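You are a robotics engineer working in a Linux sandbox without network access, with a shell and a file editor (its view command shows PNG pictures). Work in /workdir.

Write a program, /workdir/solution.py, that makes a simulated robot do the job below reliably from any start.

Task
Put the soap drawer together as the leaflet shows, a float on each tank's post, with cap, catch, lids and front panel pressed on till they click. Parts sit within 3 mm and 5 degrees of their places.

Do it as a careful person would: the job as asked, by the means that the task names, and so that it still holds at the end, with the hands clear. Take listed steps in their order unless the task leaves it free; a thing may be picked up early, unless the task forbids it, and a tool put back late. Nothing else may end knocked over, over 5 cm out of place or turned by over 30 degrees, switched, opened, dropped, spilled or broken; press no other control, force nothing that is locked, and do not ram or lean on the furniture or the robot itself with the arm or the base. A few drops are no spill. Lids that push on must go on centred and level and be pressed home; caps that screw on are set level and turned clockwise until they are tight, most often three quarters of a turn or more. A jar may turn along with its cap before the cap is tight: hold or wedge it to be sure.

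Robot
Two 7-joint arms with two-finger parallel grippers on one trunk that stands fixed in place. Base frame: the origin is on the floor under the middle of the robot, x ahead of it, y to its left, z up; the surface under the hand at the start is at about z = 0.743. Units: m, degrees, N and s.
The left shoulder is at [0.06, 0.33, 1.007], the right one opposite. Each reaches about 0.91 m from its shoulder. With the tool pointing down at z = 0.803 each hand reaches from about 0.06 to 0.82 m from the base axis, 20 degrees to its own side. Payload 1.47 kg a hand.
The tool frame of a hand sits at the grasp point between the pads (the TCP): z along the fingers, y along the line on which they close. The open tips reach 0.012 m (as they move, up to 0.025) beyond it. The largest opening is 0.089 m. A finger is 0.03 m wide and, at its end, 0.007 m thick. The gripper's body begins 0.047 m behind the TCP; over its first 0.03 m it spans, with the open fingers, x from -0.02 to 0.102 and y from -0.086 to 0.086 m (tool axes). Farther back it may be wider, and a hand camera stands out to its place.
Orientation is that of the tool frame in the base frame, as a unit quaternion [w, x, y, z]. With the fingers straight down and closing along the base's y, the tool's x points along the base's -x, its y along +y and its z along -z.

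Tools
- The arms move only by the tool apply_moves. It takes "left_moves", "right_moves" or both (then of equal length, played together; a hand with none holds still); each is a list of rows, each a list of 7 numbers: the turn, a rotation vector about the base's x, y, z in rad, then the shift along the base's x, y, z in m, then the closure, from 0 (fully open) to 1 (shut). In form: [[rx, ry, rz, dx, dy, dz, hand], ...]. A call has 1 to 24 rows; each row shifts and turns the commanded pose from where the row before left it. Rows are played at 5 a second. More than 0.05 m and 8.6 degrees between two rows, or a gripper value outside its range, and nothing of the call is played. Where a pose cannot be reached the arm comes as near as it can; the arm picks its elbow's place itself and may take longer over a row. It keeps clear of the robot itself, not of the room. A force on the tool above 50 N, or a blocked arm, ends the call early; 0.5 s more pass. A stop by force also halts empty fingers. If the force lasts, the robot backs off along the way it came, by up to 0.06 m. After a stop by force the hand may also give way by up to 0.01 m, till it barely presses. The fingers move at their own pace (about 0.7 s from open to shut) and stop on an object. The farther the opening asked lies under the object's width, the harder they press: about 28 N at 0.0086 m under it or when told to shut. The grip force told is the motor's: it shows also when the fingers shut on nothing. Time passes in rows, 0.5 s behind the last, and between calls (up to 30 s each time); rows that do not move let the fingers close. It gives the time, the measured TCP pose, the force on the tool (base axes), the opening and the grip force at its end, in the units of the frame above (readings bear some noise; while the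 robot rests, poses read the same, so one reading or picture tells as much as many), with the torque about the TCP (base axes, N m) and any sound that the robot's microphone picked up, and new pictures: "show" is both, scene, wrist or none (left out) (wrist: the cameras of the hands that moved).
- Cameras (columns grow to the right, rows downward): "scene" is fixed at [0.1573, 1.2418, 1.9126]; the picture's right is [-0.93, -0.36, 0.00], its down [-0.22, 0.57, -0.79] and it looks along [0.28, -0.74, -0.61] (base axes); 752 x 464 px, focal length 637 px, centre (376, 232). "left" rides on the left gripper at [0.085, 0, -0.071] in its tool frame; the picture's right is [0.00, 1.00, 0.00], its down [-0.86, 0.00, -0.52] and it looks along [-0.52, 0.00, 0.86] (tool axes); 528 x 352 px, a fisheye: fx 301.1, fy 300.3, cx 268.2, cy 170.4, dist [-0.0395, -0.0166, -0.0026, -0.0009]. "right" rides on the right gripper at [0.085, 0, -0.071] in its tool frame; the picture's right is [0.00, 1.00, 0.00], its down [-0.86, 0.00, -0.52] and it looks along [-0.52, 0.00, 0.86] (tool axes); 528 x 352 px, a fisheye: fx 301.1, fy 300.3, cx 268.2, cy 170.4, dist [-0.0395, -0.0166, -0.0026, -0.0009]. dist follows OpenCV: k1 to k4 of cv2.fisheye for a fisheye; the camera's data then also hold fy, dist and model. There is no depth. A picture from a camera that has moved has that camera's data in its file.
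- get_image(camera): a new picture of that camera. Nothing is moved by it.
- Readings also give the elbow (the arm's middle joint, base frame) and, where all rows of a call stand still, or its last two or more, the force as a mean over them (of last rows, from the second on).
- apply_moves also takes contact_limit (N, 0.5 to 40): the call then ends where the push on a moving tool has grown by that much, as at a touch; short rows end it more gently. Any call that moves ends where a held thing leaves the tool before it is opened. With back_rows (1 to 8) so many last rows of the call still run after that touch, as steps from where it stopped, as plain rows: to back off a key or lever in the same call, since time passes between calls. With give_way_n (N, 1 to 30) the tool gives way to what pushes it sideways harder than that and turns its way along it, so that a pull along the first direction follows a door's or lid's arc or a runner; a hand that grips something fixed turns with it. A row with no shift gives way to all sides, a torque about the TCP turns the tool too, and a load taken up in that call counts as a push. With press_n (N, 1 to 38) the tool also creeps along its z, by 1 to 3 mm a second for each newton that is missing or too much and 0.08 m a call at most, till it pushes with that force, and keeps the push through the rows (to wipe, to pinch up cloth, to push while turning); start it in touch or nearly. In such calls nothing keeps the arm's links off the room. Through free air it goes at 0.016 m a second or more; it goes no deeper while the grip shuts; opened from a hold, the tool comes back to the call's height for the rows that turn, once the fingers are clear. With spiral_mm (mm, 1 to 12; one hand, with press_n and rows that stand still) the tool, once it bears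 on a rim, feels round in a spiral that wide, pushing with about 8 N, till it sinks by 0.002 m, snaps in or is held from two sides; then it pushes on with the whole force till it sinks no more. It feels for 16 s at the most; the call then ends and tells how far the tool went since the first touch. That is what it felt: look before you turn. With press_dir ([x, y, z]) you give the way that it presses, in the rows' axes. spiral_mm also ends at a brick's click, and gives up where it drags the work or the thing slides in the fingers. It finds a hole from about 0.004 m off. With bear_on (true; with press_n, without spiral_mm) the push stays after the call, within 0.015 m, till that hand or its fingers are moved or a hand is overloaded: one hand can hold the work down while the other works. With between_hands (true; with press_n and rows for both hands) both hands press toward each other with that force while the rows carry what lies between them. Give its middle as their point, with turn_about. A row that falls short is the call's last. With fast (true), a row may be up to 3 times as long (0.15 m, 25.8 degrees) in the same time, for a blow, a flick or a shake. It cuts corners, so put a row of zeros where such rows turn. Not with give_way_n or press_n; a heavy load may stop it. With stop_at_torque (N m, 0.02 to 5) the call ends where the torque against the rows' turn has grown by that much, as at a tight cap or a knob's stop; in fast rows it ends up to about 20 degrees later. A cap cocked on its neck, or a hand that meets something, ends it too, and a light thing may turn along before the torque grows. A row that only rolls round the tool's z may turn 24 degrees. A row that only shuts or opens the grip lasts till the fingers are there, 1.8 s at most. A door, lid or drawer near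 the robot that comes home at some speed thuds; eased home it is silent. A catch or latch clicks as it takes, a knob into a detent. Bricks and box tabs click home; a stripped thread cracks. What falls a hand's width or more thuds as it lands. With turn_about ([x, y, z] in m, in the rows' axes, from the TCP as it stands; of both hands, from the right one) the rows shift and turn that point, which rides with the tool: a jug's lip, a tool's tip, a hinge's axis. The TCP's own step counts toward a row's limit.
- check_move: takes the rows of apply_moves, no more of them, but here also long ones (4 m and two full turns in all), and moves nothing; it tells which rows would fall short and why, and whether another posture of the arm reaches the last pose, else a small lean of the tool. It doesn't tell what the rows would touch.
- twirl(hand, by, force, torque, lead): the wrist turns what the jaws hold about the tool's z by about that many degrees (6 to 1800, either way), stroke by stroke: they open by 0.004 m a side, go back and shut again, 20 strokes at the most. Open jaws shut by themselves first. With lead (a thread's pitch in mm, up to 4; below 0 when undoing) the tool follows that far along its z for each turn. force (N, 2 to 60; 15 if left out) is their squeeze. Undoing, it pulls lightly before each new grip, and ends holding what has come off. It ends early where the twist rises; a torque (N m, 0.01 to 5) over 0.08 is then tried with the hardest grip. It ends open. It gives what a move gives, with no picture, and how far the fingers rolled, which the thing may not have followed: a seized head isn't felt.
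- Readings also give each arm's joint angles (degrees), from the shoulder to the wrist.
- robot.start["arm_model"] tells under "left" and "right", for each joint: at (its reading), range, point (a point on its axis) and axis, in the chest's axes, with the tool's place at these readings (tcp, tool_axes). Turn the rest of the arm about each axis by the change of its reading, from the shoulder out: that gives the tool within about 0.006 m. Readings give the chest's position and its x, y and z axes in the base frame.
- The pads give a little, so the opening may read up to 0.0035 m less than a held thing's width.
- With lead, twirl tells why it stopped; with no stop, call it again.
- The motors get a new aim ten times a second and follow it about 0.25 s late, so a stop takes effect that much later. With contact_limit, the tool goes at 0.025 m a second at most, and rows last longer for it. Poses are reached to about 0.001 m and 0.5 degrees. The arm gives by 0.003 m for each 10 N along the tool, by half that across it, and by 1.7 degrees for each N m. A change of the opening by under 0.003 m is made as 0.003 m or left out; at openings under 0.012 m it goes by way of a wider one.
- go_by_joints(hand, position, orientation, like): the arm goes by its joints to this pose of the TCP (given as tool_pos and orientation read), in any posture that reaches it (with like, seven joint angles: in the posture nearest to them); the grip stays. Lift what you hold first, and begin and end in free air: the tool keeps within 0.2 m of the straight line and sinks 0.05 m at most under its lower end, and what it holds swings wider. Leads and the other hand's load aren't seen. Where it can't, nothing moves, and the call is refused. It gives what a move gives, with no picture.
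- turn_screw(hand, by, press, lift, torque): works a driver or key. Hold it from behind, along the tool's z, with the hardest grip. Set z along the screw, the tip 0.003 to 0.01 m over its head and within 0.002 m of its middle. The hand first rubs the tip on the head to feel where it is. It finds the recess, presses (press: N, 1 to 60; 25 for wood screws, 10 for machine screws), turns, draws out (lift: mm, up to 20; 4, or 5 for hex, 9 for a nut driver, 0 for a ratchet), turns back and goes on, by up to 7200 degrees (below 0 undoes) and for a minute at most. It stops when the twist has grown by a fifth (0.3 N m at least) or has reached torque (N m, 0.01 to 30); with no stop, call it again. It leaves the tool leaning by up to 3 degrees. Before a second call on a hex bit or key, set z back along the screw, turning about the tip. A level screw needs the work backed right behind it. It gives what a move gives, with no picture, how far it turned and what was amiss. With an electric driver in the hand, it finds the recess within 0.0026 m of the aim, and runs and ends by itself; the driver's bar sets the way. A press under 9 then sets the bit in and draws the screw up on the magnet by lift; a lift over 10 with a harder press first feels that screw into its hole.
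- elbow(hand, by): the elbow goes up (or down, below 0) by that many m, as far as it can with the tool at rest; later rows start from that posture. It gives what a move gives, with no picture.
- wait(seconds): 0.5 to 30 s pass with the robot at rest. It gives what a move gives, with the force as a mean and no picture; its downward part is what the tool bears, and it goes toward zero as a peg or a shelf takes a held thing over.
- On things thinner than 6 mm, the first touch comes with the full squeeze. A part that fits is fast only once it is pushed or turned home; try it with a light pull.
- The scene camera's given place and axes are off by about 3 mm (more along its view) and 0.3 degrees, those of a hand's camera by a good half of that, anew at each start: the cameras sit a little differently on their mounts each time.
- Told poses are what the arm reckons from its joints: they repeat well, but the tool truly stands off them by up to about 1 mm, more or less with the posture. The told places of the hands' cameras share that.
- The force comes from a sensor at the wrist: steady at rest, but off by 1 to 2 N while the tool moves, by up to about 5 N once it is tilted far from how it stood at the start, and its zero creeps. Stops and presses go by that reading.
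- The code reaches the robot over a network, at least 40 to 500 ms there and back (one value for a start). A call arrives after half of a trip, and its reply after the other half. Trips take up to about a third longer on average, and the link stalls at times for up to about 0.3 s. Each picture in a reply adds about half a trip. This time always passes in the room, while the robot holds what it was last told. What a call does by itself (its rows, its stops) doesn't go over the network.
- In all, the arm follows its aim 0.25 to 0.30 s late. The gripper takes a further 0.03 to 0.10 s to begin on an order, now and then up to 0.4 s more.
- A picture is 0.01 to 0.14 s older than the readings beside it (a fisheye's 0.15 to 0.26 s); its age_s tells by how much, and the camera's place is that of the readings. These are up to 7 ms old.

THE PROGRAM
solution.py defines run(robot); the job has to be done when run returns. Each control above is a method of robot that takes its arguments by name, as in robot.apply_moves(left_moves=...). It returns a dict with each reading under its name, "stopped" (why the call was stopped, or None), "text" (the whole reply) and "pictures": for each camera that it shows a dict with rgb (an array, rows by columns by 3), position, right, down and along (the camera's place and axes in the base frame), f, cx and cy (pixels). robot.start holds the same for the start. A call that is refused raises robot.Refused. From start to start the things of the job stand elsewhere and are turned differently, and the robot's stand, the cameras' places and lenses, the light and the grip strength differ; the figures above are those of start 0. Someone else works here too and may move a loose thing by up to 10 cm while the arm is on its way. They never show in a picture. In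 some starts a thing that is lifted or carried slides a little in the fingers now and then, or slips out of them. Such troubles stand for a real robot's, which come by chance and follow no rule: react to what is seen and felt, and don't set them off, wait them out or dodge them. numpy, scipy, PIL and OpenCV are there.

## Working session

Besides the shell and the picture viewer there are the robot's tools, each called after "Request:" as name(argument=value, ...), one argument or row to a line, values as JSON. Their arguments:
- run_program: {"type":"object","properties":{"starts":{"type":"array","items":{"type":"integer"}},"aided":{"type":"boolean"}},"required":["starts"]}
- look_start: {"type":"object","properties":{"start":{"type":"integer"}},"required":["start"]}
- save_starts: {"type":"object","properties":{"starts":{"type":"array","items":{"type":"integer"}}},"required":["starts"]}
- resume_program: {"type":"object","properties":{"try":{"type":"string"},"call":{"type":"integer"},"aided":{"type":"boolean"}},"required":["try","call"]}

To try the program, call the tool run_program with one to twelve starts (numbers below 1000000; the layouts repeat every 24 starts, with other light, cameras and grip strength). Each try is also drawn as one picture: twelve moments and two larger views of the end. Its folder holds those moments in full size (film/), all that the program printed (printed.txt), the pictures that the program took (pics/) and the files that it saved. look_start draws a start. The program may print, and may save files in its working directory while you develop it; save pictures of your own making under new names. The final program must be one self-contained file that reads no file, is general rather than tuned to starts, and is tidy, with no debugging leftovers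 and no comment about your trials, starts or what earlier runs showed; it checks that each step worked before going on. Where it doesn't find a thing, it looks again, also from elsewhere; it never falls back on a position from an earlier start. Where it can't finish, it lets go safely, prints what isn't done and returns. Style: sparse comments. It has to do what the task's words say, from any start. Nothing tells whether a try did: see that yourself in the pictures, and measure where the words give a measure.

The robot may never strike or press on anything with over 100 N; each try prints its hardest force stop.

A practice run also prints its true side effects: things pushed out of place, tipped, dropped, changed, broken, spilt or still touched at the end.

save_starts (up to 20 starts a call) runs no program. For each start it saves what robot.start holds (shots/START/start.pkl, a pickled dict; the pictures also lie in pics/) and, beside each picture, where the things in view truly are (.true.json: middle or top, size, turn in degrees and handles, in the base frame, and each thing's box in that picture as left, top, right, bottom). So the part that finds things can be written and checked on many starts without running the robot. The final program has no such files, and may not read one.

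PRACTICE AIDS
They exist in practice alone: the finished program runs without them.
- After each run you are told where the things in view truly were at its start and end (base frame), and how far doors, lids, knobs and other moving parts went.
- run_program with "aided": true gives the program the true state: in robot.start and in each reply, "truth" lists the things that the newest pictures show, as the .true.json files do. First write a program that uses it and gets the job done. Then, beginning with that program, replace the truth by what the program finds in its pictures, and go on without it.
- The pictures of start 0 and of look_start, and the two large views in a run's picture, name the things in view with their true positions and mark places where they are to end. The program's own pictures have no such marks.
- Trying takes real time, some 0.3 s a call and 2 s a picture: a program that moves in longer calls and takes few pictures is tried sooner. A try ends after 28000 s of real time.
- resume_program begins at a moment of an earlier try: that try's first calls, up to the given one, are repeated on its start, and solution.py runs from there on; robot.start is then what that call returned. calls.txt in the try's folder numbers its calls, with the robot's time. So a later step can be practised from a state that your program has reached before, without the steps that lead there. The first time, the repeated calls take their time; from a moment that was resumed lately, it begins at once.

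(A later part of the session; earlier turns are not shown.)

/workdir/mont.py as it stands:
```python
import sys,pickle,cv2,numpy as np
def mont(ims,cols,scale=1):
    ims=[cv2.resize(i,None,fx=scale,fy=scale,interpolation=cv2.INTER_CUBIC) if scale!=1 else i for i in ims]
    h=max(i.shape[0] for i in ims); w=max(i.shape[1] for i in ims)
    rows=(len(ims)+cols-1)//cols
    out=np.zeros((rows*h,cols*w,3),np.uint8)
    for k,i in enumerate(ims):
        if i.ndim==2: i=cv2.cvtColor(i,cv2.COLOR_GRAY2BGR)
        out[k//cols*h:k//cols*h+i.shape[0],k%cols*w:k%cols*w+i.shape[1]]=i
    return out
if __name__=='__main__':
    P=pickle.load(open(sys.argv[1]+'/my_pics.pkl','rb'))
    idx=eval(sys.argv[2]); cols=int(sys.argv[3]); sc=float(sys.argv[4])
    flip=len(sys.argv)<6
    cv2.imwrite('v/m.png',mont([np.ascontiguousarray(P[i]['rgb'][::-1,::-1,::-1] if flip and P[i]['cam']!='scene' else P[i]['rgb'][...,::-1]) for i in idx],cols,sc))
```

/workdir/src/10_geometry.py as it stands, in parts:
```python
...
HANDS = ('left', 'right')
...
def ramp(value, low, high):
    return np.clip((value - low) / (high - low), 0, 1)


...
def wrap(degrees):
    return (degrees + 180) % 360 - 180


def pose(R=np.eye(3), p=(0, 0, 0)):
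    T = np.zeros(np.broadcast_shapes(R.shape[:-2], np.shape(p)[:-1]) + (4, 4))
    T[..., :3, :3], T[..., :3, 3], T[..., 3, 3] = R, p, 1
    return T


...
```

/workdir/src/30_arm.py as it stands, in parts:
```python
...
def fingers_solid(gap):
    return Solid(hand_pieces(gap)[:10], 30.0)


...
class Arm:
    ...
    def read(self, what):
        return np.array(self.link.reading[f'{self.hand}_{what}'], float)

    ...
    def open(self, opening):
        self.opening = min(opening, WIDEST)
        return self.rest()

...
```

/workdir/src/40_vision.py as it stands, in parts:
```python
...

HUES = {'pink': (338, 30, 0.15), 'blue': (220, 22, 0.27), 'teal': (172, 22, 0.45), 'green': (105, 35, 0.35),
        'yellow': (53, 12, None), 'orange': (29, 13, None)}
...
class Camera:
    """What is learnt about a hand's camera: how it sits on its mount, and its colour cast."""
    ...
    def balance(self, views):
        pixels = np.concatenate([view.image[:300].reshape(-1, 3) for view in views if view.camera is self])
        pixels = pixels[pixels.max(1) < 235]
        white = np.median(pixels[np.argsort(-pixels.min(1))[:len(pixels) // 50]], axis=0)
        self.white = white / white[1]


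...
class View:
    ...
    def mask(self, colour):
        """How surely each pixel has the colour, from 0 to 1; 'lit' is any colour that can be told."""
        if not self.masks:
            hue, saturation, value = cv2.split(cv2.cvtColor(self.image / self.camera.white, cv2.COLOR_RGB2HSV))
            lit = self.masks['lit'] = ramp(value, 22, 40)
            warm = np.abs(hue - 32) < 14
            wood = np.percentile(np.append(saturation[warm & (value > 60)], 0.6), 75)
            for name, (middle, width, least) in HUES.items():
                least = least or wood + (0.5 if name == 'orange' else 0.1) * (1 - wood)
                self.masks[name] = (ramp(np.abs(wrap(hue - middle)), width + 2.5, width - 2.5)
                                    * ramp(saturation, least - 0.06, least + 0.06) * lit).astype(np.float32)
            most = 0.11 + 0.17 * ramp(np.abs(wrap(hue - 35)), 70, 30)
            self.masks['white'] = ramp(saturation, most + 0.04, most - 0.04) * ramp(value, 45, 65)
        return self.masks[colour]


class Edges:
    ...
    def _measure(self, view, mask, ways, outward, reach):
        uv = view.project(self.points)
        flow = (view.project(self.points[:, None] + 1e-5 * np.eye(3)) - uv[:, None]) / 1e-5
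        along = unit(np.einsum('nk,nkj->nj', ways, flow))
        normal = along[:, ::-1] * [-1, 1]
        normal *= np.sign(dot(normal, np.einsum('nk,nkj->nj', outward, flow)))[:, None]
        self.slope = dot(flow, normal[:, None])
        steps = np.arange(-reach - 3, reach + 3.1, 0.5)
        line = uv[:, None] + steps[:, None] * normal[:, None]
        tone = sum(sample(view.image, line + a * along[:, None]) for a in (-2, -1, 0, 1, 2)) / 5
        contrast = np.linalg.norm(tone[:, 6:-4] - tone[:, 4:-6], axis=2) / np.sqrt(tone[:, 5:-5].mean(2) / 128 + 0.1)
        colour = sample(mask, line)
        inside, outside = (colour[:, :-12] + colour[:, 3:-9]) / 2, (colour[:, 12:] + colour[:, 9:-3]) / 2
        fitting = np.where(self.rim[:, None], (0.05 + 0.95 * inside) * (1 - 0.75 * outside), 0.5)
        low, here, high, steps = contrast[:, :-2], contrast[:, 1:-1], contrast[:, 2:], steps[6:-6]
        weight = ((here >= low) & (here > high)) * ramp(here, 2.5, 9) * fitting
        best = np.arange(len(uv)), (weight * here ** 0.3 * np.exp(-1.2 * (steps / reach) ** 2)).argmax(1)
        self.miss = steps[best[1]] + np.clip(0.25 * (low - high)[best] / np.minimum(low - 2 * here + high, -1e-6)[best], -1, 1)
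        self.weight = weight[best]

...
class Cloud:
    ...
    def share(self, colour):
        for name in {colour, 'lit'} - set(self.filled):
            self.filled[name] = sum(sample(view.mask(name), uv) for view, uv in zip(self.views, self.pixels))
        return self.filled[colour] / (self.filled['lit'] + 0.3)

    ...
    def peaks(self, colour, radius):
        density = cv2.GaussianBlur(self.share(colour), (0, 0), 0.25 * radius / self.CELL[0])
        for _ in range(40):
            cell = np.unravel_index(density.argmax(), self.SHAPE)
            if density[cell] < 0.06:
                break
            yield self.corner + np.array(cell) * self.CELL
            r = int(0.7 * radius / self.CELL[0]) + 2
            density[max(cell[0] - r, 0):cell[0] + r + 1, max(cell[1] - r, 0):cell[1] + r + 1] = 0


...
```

```bash
cd /workdir && cat >> dev.py <<'EOF'
COL={'pink':(180,100,255),'blue':(255,80,0),'teal':(180,180,0),'green':(0,220,0),'yellow':(0,255,255),'orange':(0,110,255),'white':(200,200,200)}
def masks(v):
    im=v.mask('lit')[...,None]*np.array([30,30,30.])
    for k,c in COL.items(): im=im+v.mask(k)[...,None]*np.array(c)
    return im.clip(0,255).astype(np.uint8)
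def load(f):
    P=pickle.load(open(f+'/my_pics.pkl','rb')); cams={h:Camera() for h in HANDS}
    views=[View(p,cams[p['cam']],[(fingers_solid(round(p.get('gap',0.089),3)),p['tool'] if hasattr(p['tool'],'shape') else pose(*p['tool'][::-1]))]) if p['cam']!='scene' else None for p in P]
    for c in cams.values(): c.balance([v for v in views if v and v.camera is c][:3])
    return views
EOF
python3 - <<'EOF'
from dev import *
ims=[]
for f,idx in (('007_start24',(2,7)),('007_start31',(3,7)),('007_start40',(2,8)),('007_start47',(0,2)),('004_start14',(17,39)),('005_start17',(24,26))):
    V=load('runs/'+f)
    for i in idx: ims+=[V[i].picture['rgb'][...,::-1],masks(V[i])]
cv2.imwrite('v/m.png',mont(ims,4,0.85))
EOF
```

```text
(no output)
```

View /workdir/v/m.png

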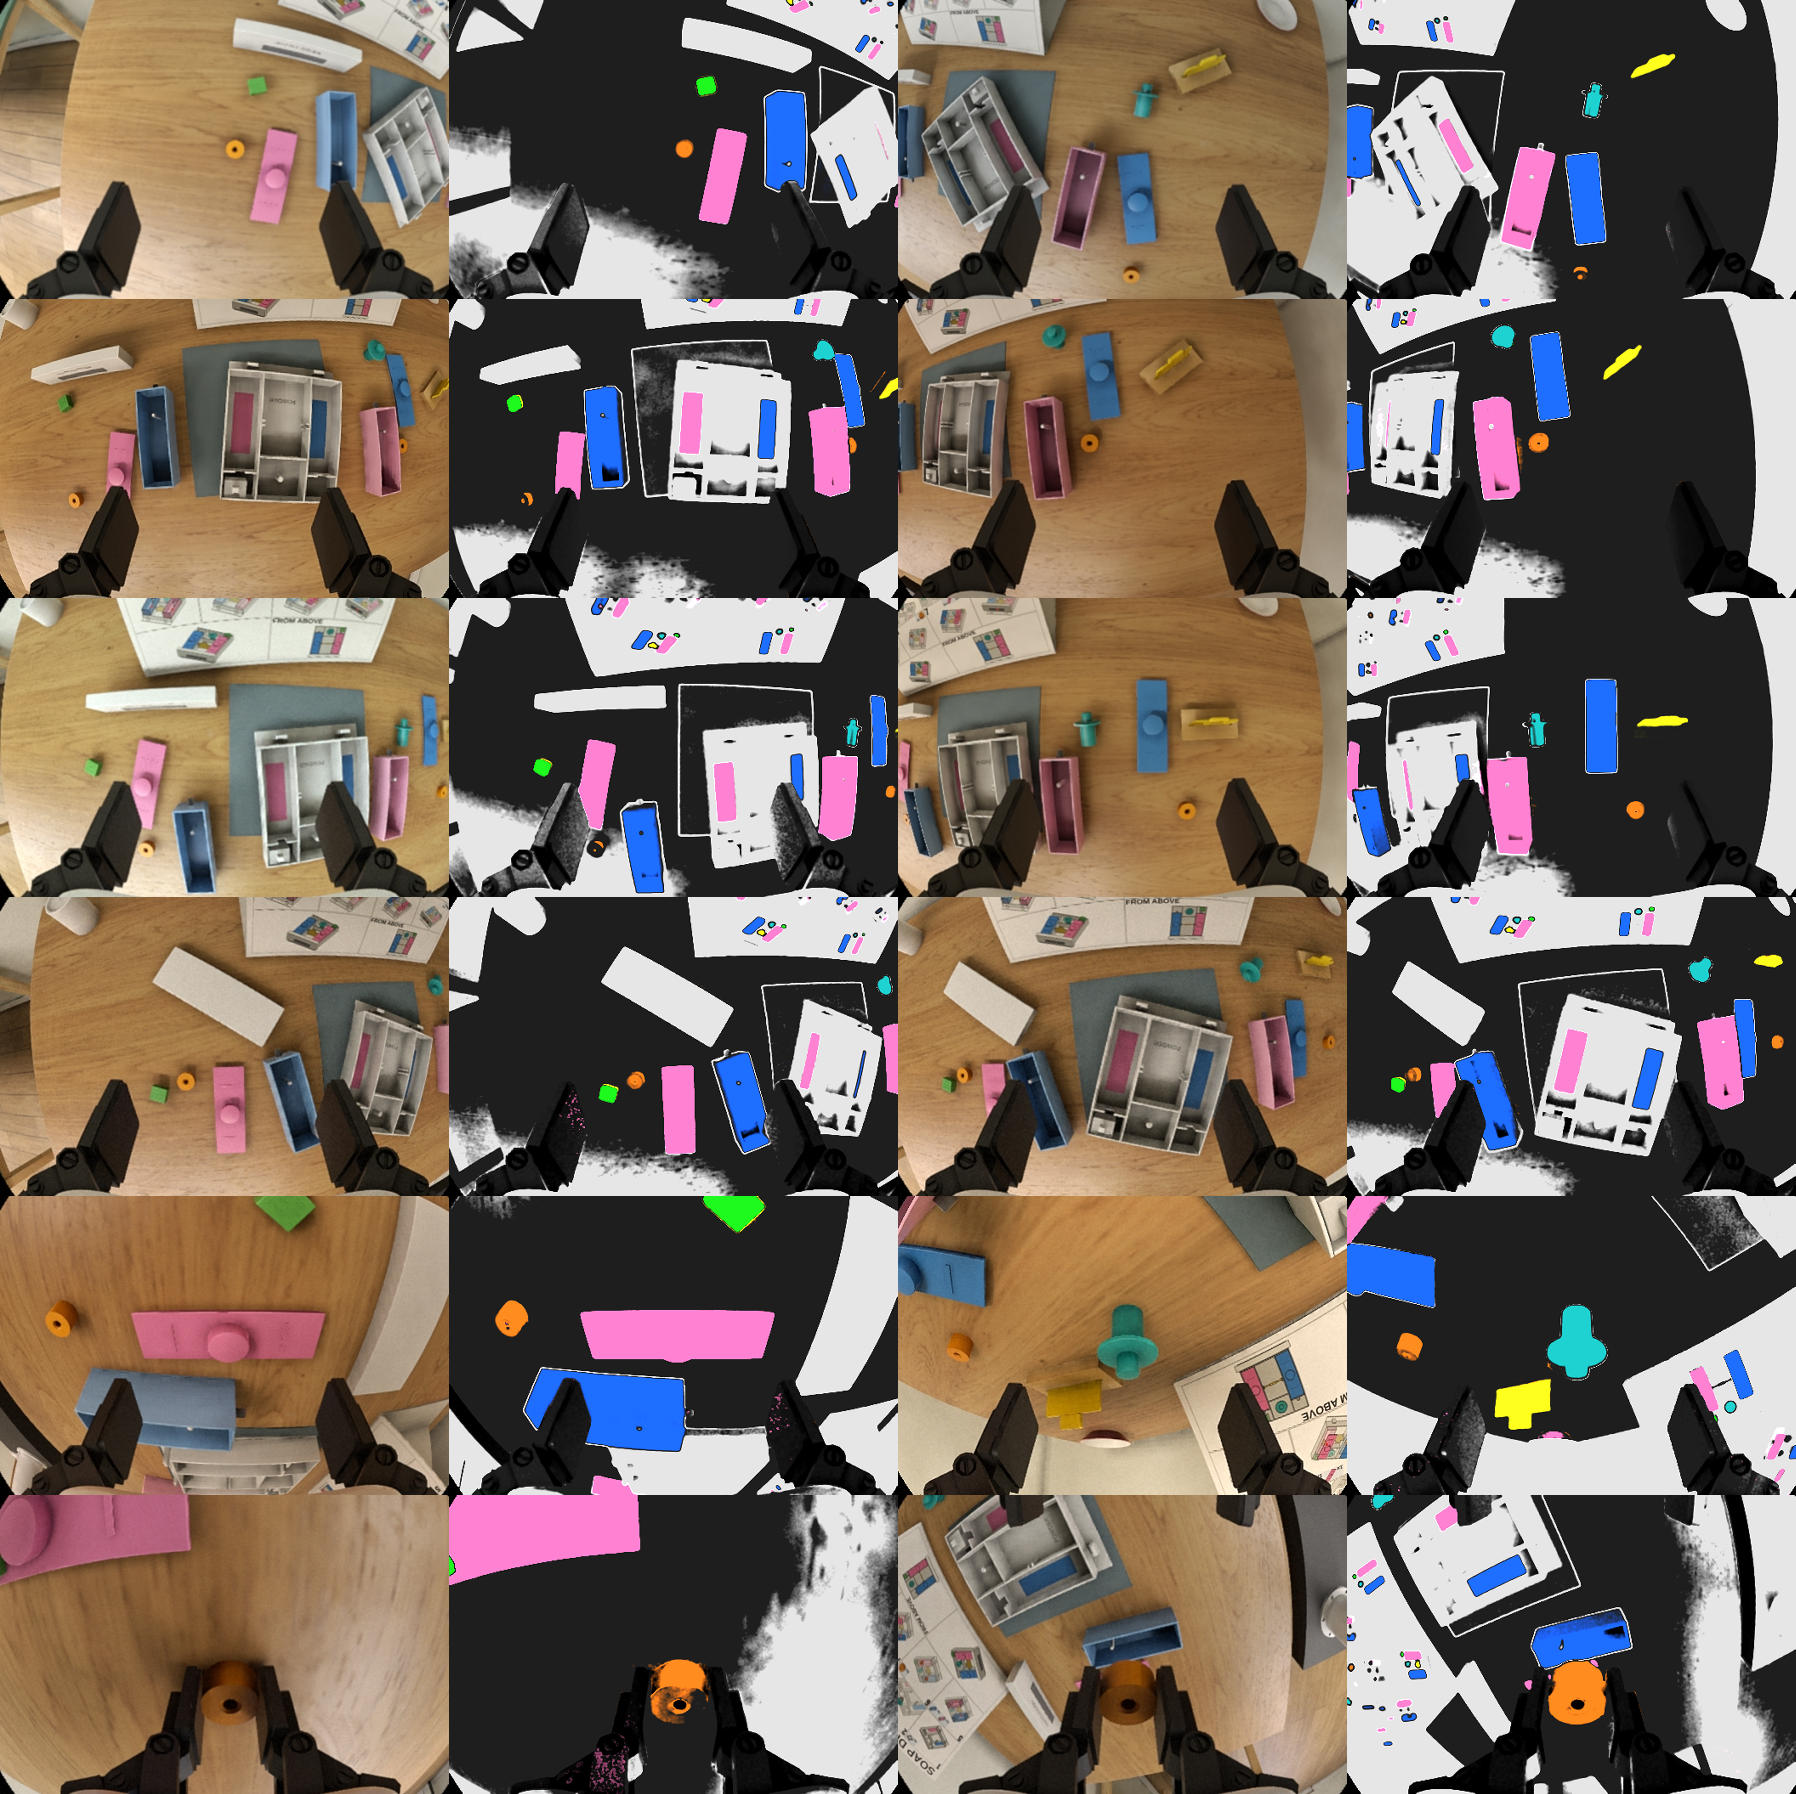

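```bash
cd /workdir && python3 - <<'EOF'
from dev import *
ims=[]
def crop(f,i,x,y,w=90,h=70,flip=False):
    V=load('runs/'+f); im=V[i].picture['rgb'][...,::-1]
    if flip: im=im[::-1,::-1]
    ims.append(cv2.resize(np.ascontiguousarray(im[y-h//2:y+h//2,x-w//2:x+w//2]),None,fx=5,fy=5,interpolation=cv2.INTER_CUBIC))
crop('004_start14',13,150,225,flip=True); crop('004_start14',13,350,225,flip=True); crop('004_start14',17,260,100,flip=True); crop('004_start14',24,258,183,flip=True)
crop('007_start40',8,222,155); crop('007_start24',7,290,118); crop('004_start14',17,180,200,flip=True); crop('004_start14',39,258,190,flip=True)
cv2.imwrite('v/m.png',mont(ims,4))
for f,i,pts in (('007_start24',2,[(440,110),(380,160),(200,330),(150,300),(350,55)]),('007_start31',3,[(240,150),(200,160),(250,320),(100,80),(88,232)]),('007_start40',2,[(330,130),(250,310),(180,330),(180,122),(172,300)]),('007_start40',8,[(110,130),(25,260),(200,330)]),('007_start47',2,[(250,130),(130,320),(100,110)]),('005_start17',26,[(240,100),(270,150),(440,100),(170,250)]),('005_start17',30,[(270,100),(270,240),(270,320)]),('007_start33',3,[(245,120),(205,170),(200,330),(160,25)]),('004_start14',17,[(490,140),(150,240),(330,280)])):
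    v=load('runs/'+f)[i]; hsv=cv2.cvtColor(cv2.blur(v.image,(3,3))/v.camera.white,cv2.COLOR_RGB2HSV)
    print(f,i,[(int(hsv[y,x,0]),round(float(hsv[y,x,1]),2),int(hsv[y,x,2])) for x,y in pts])
EOF
```

```text
007_start24 2 [(197, 0.18, 112), (212, 0.33, 203), (27, 0.18, 223), (29, 0.33, 50), (333, 0.01, 198)]
007_start31 3 [(189, 0.15, 85), (212, 0.27, 103), (33, 0.27, 175), (29, 0.04, 173), (35, 0.69, 211)]
007_start40 2 [(195, 0.16, 137), (216, 0.18, 136), (26, 0.15, 247), (211, 0.02, 249), (34, 0.46, 238)]
007_start40 8 [(197, 0.17, 113), (212, 0.36, 121), (31, 0.2, 178)]
007_start47 2 [(193, 0.18, 89), (34, 0.54, 15), (214, 0.01, 201)]
005_start17 26 [(195, 0.17, 94), (213, 0.29, 81), (30, 0.25, 165), (0, 0.03, 117)]
005_start17 30 [(160, 0.01, 175), (48, 0.05, 107), (196, 0.02, 189)]
007_start33 3 [(200, 0.25, 110), (213, 0.21, 106), (29, 0.18, 200), (225, 0.06, 106)]
004_start14 17 [(62, 0.03, 159), (22, 0.27, 31), (178, 0.1, 58)]
```

View /workdir/v/m.png

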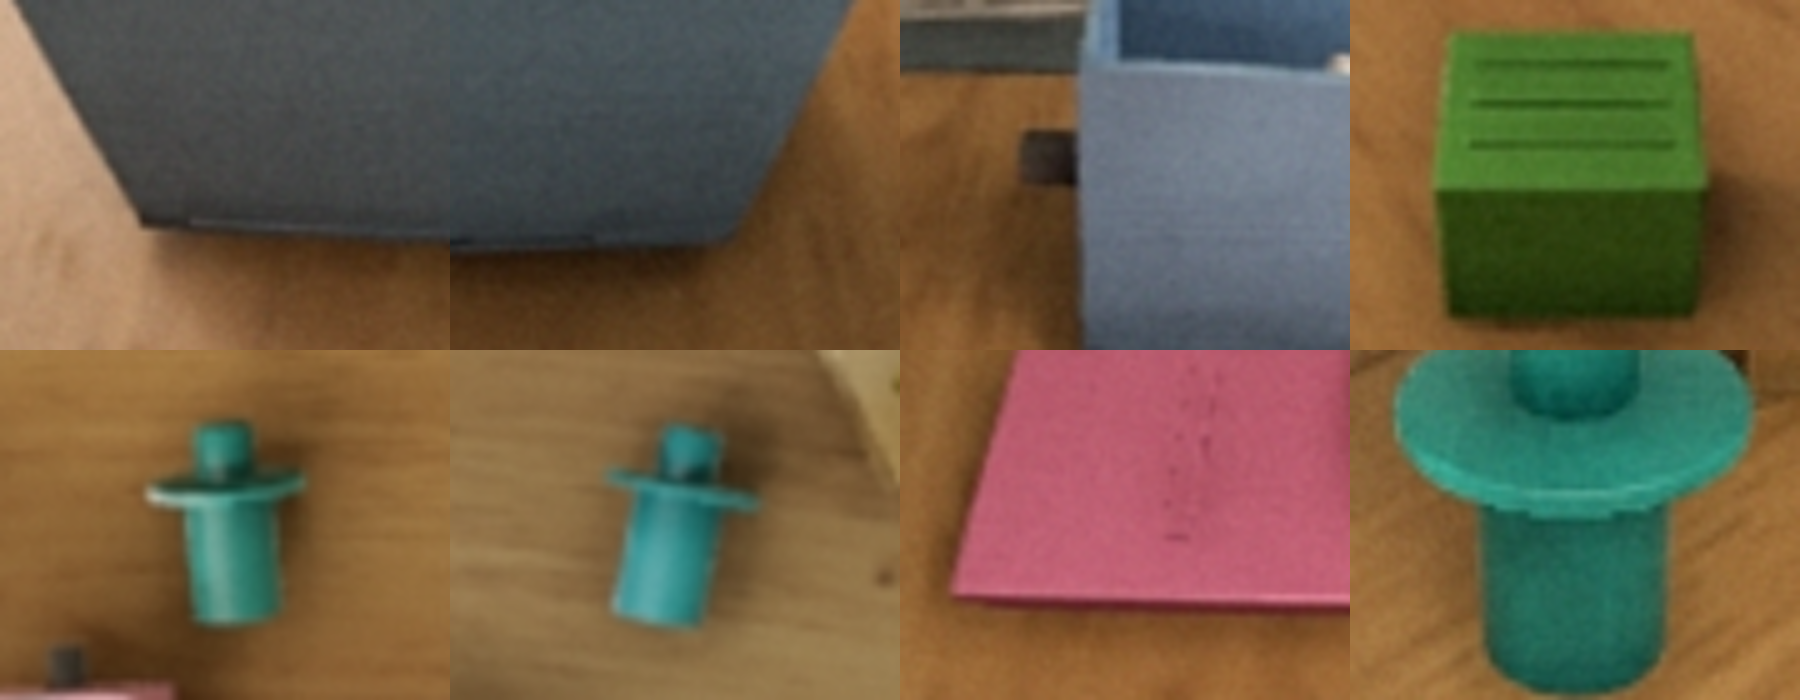

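```bash
cd /workdir && cat > ed.py <<'EOF'
def ed(f,*pairs):
    s=open(f).read()
    for a,b in zip(pairs[::2],pairs[1::2]):
        assert s.count(a)==1,(s.count(a),a)
        s=s.replace(a,b)
    open(f,'w').write(s)
EOF
python3 - <<'EOF'
from ed import ed
ed('src/40_vision.py',
"'blue': (220, 22, 0.27), 'teal': (172, 22, 0.45), 'green': (105, 35, 0.35),","'blue': (225, 20, 0.16), 'teal': (168, 22, 0.32), 'green': (105, 35, 0.3),",
"""            wood = np.percentile(np.append(saturation[warm & (value > 60)], 0.6), 75)
""","""            wood = np.where(warm, saturation, np.median(np.append(saturation[warm], 0.55)))
            wood = cv2.medianBlur((wood * 255).astype(np.uint8), 131) / 255
""",
"warm = np.abs(hue - 32) < 14","warm = (np.abs(hue - 30) < 14) & (value > 60) & (saturation > 0.14)",
"least = least or wood + (0.5 if name == 'orange' else 0.1) * (1 - wood)","least = least or 0.7 * wood + (0.35 if name == 'orange' else 0.2)",
"most = 0.11 + 0.17 * ramp(np.abs(wrap(hue - 35)), 70, 30)","most = 0.11 + 0.08 * ramp(np.abs(wrap(hue - 35)), 70, 30)",
"inside, outside = (colour[:, :-12] + colour[:, 3:-9]) / 2, (colour[:, 12:] + colour[:, 9:-3]) / 2","inside, outside = np.maximum(colour[:, :-12], colour[:, 3:-9]), (colour[:, 12:] + colour[:, 9:-3]) / 2",
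"""        density = cv2.GaussianBlur(self.share(colour), (0, 0), 0.25 * radius / self.CELL[0])
""","""        near, around = (cv2.GaussianBlur(self.share(colour), (0, 0), s * radius / self.CELL[0]) for s in (0.18, 0.55))
        density = cv2.GaussianBlur(np.maximum(near - 1.4 * around, 0), (0, 0), 0.25 * radius / self.CELL[0])
""","density[cell] < 0.06","density[cell] < 0.02")
EOF
python3 t_survey.py 'runs/007*' | grep -v "cal \|catch\|flap\|lid\|pink tank"
```

```text
runs/007_start24 [array([1.01, 1.  , 0.96], dtype=float32), array([1.  , 1.  , 0.97], dtype=float32)] drawer [0.7 0.6 1.4] -0.3 tilt 0/0 0.93 1329 t 0.2 0.6
    siphon cap     [0.8] [0.3 0.6 0.9] 0.0 tilt 75/75 inf t 0.1
    blue tank      [0.3, 0.94] [-0.3  0.9  2.2] 0.1 tilt 0/0 86.8 t 0.6
    float of the b [0.93] [0.2 1.  0.9] -0.0 tilt 180/0 inf t 0.2
    float of the p [0.95] [0.6 0.5 0.8] -0.0 tilt 0/0 inf t 0.1
    front panel    [0.48, 0.27, 0.46, None, 0.33, 0.33] t 0.7
runs/007_start26 [array([1.03, 1.  , 0.95], dtype=float32), array([1.06, 1.  , 0.92], dtype=float32)] drawer [ 0.2 -0.3 -1.1] 0.6 tilt 0/0 0.69 773 t 0.2 0.6
    siphon cap     [0.99] [-1.2  0.4 -0.3] -0.0 tilt 0/0 inf t 0.2
    blue tank      [None, 0.15, 0.9] [0.2 0.  0.8] -0.2 tilt 0/0 58.9 t 0.7
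    float of the b [0.96] [-0.4  0.3 -0.2] 0.0 tilt 180/0 inf t 0.2
    float of the p [0.93] [ 0.2 -0.7 -0. ] -0.0 tilt 180/0 inf t 0.1
    front panel    [0.96] [-0.5 -0.4 -0.3] 0.2 tilt 0/0 143.4 t 0.3
runs/007_start31 [array([1.07, 1.  , 0.9 ], dtype=float32), array([1.09, 1.  , 0.91], dtype=float32)] drawer [-1.4  2.1 -1.1] 0.0 tilt 0/0 0.72 1048 t 0.2 0.6
    siphon cap     [0.98] [-0.5 -1.1 -0.5] 0.0 tilt 0/0 inf t 0.2
    blue tank      [0.21, 0.33, 0.95] [-0.7 -0.1  0.2] -0.5 tilt 0/0 84.1 t 0.9
    float of the b [0.91] [-1.2 -0.6 -0.3] 0.0 tilt 180/0 inf t 0.2
    float of the p [0.9] [-1.2 -0.6 -0.3] 0.0 tilt 0/0 inf t 0.1
    front panel    [0.06, 0.95] [ 0.1 -0.3 -0.3] 0.3 tilt 0/0 122.5 t 0.4
runs/007_start33 [array([0.97, 1.  , 0.97], dtype=float32), array([1.05, 1.  , 0.95], dtype=float32)] drawer [-0.2  0.6 -2. ] -0.5 tilt 0/0 0.83 1057 t 0.2 0.6
    siphon cap     [0.97] [0.1 0.5 0. ] -0.0 tilt 0/0 inf t 0.2
    blue tank      [0.3, None, 0.28, 0.93] [-0.6  1.3  1.3] 0.3 tilt 0/0 95.8 t 0.9
    float of the b [0.94] [-0.1  0.8  0.2] -0.0 tilt 0/0 inf t 0.2
    float of the p [0.95] [-0.  -0.4  0.2] -0.0 tilt 180/0 inf t 0.1
    front panel    [None, None, None, None, 0.42, 0.31] t 0.3
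runs/007_start40 [array([0.98, 1.  , 0.95], dtype=float32), array([1.08, 1.  , 0.88], dtype=float32)] drawer [-0.7  0.  -0.6] 0.5 tilt 0/0 0.78 1155 t 0.2 0.5
    siphon cap     [0.85] [-1.6 -0.  -0.8] 0.0 tilt 75/75 inf t 0.1
    blue tank      [0.35, 0.25, 0.71] [-1.5 -0.3  0.2] 1.0 tilt 0/0 51.6 t 0.8
    float of the b [0.95] [-0.8 -0.2  0.2] 0.0 tilt 180/0 inf t 0.2
    float of the p [None, None, None, None, None, None] t 0.1
    front panel    [0.38, 0.49, None, 0.11, 0.57, 0.2] t 0.6
runs/007_start47 [array([1.06, 1.  , 0.91], dtype=float32), array([1.04, 1.  , 0.92], dtype=float32)] drawer [1.1 1.3 0.5] 0.6 tilt 0/0 0.94 1495 t 0.2 0.6
    siphon cap     [0.91] [-0.6 -0.7 -0.1] 0.0 tilt 75/75 inf t 0.2
    blue tank      [0.23, 0.23, 0.82] [-0.5 -0.4  0.1] 0.3 tilt 0/0 66.5 t 0.9
    float of the b [0.96] [ 0.  -0.8 -0.1] -0.0 tilt 0/0 inf t 0.2
    float of the p [0.91] [-0.3 -0.  -0.2] 0.0 tilt 0/0 inf t 0.1
    front panel    [None, 0.94] [-0.1 -0.5 -0.8] 0.1 tilt 90/90 0.4 t 0.3
```

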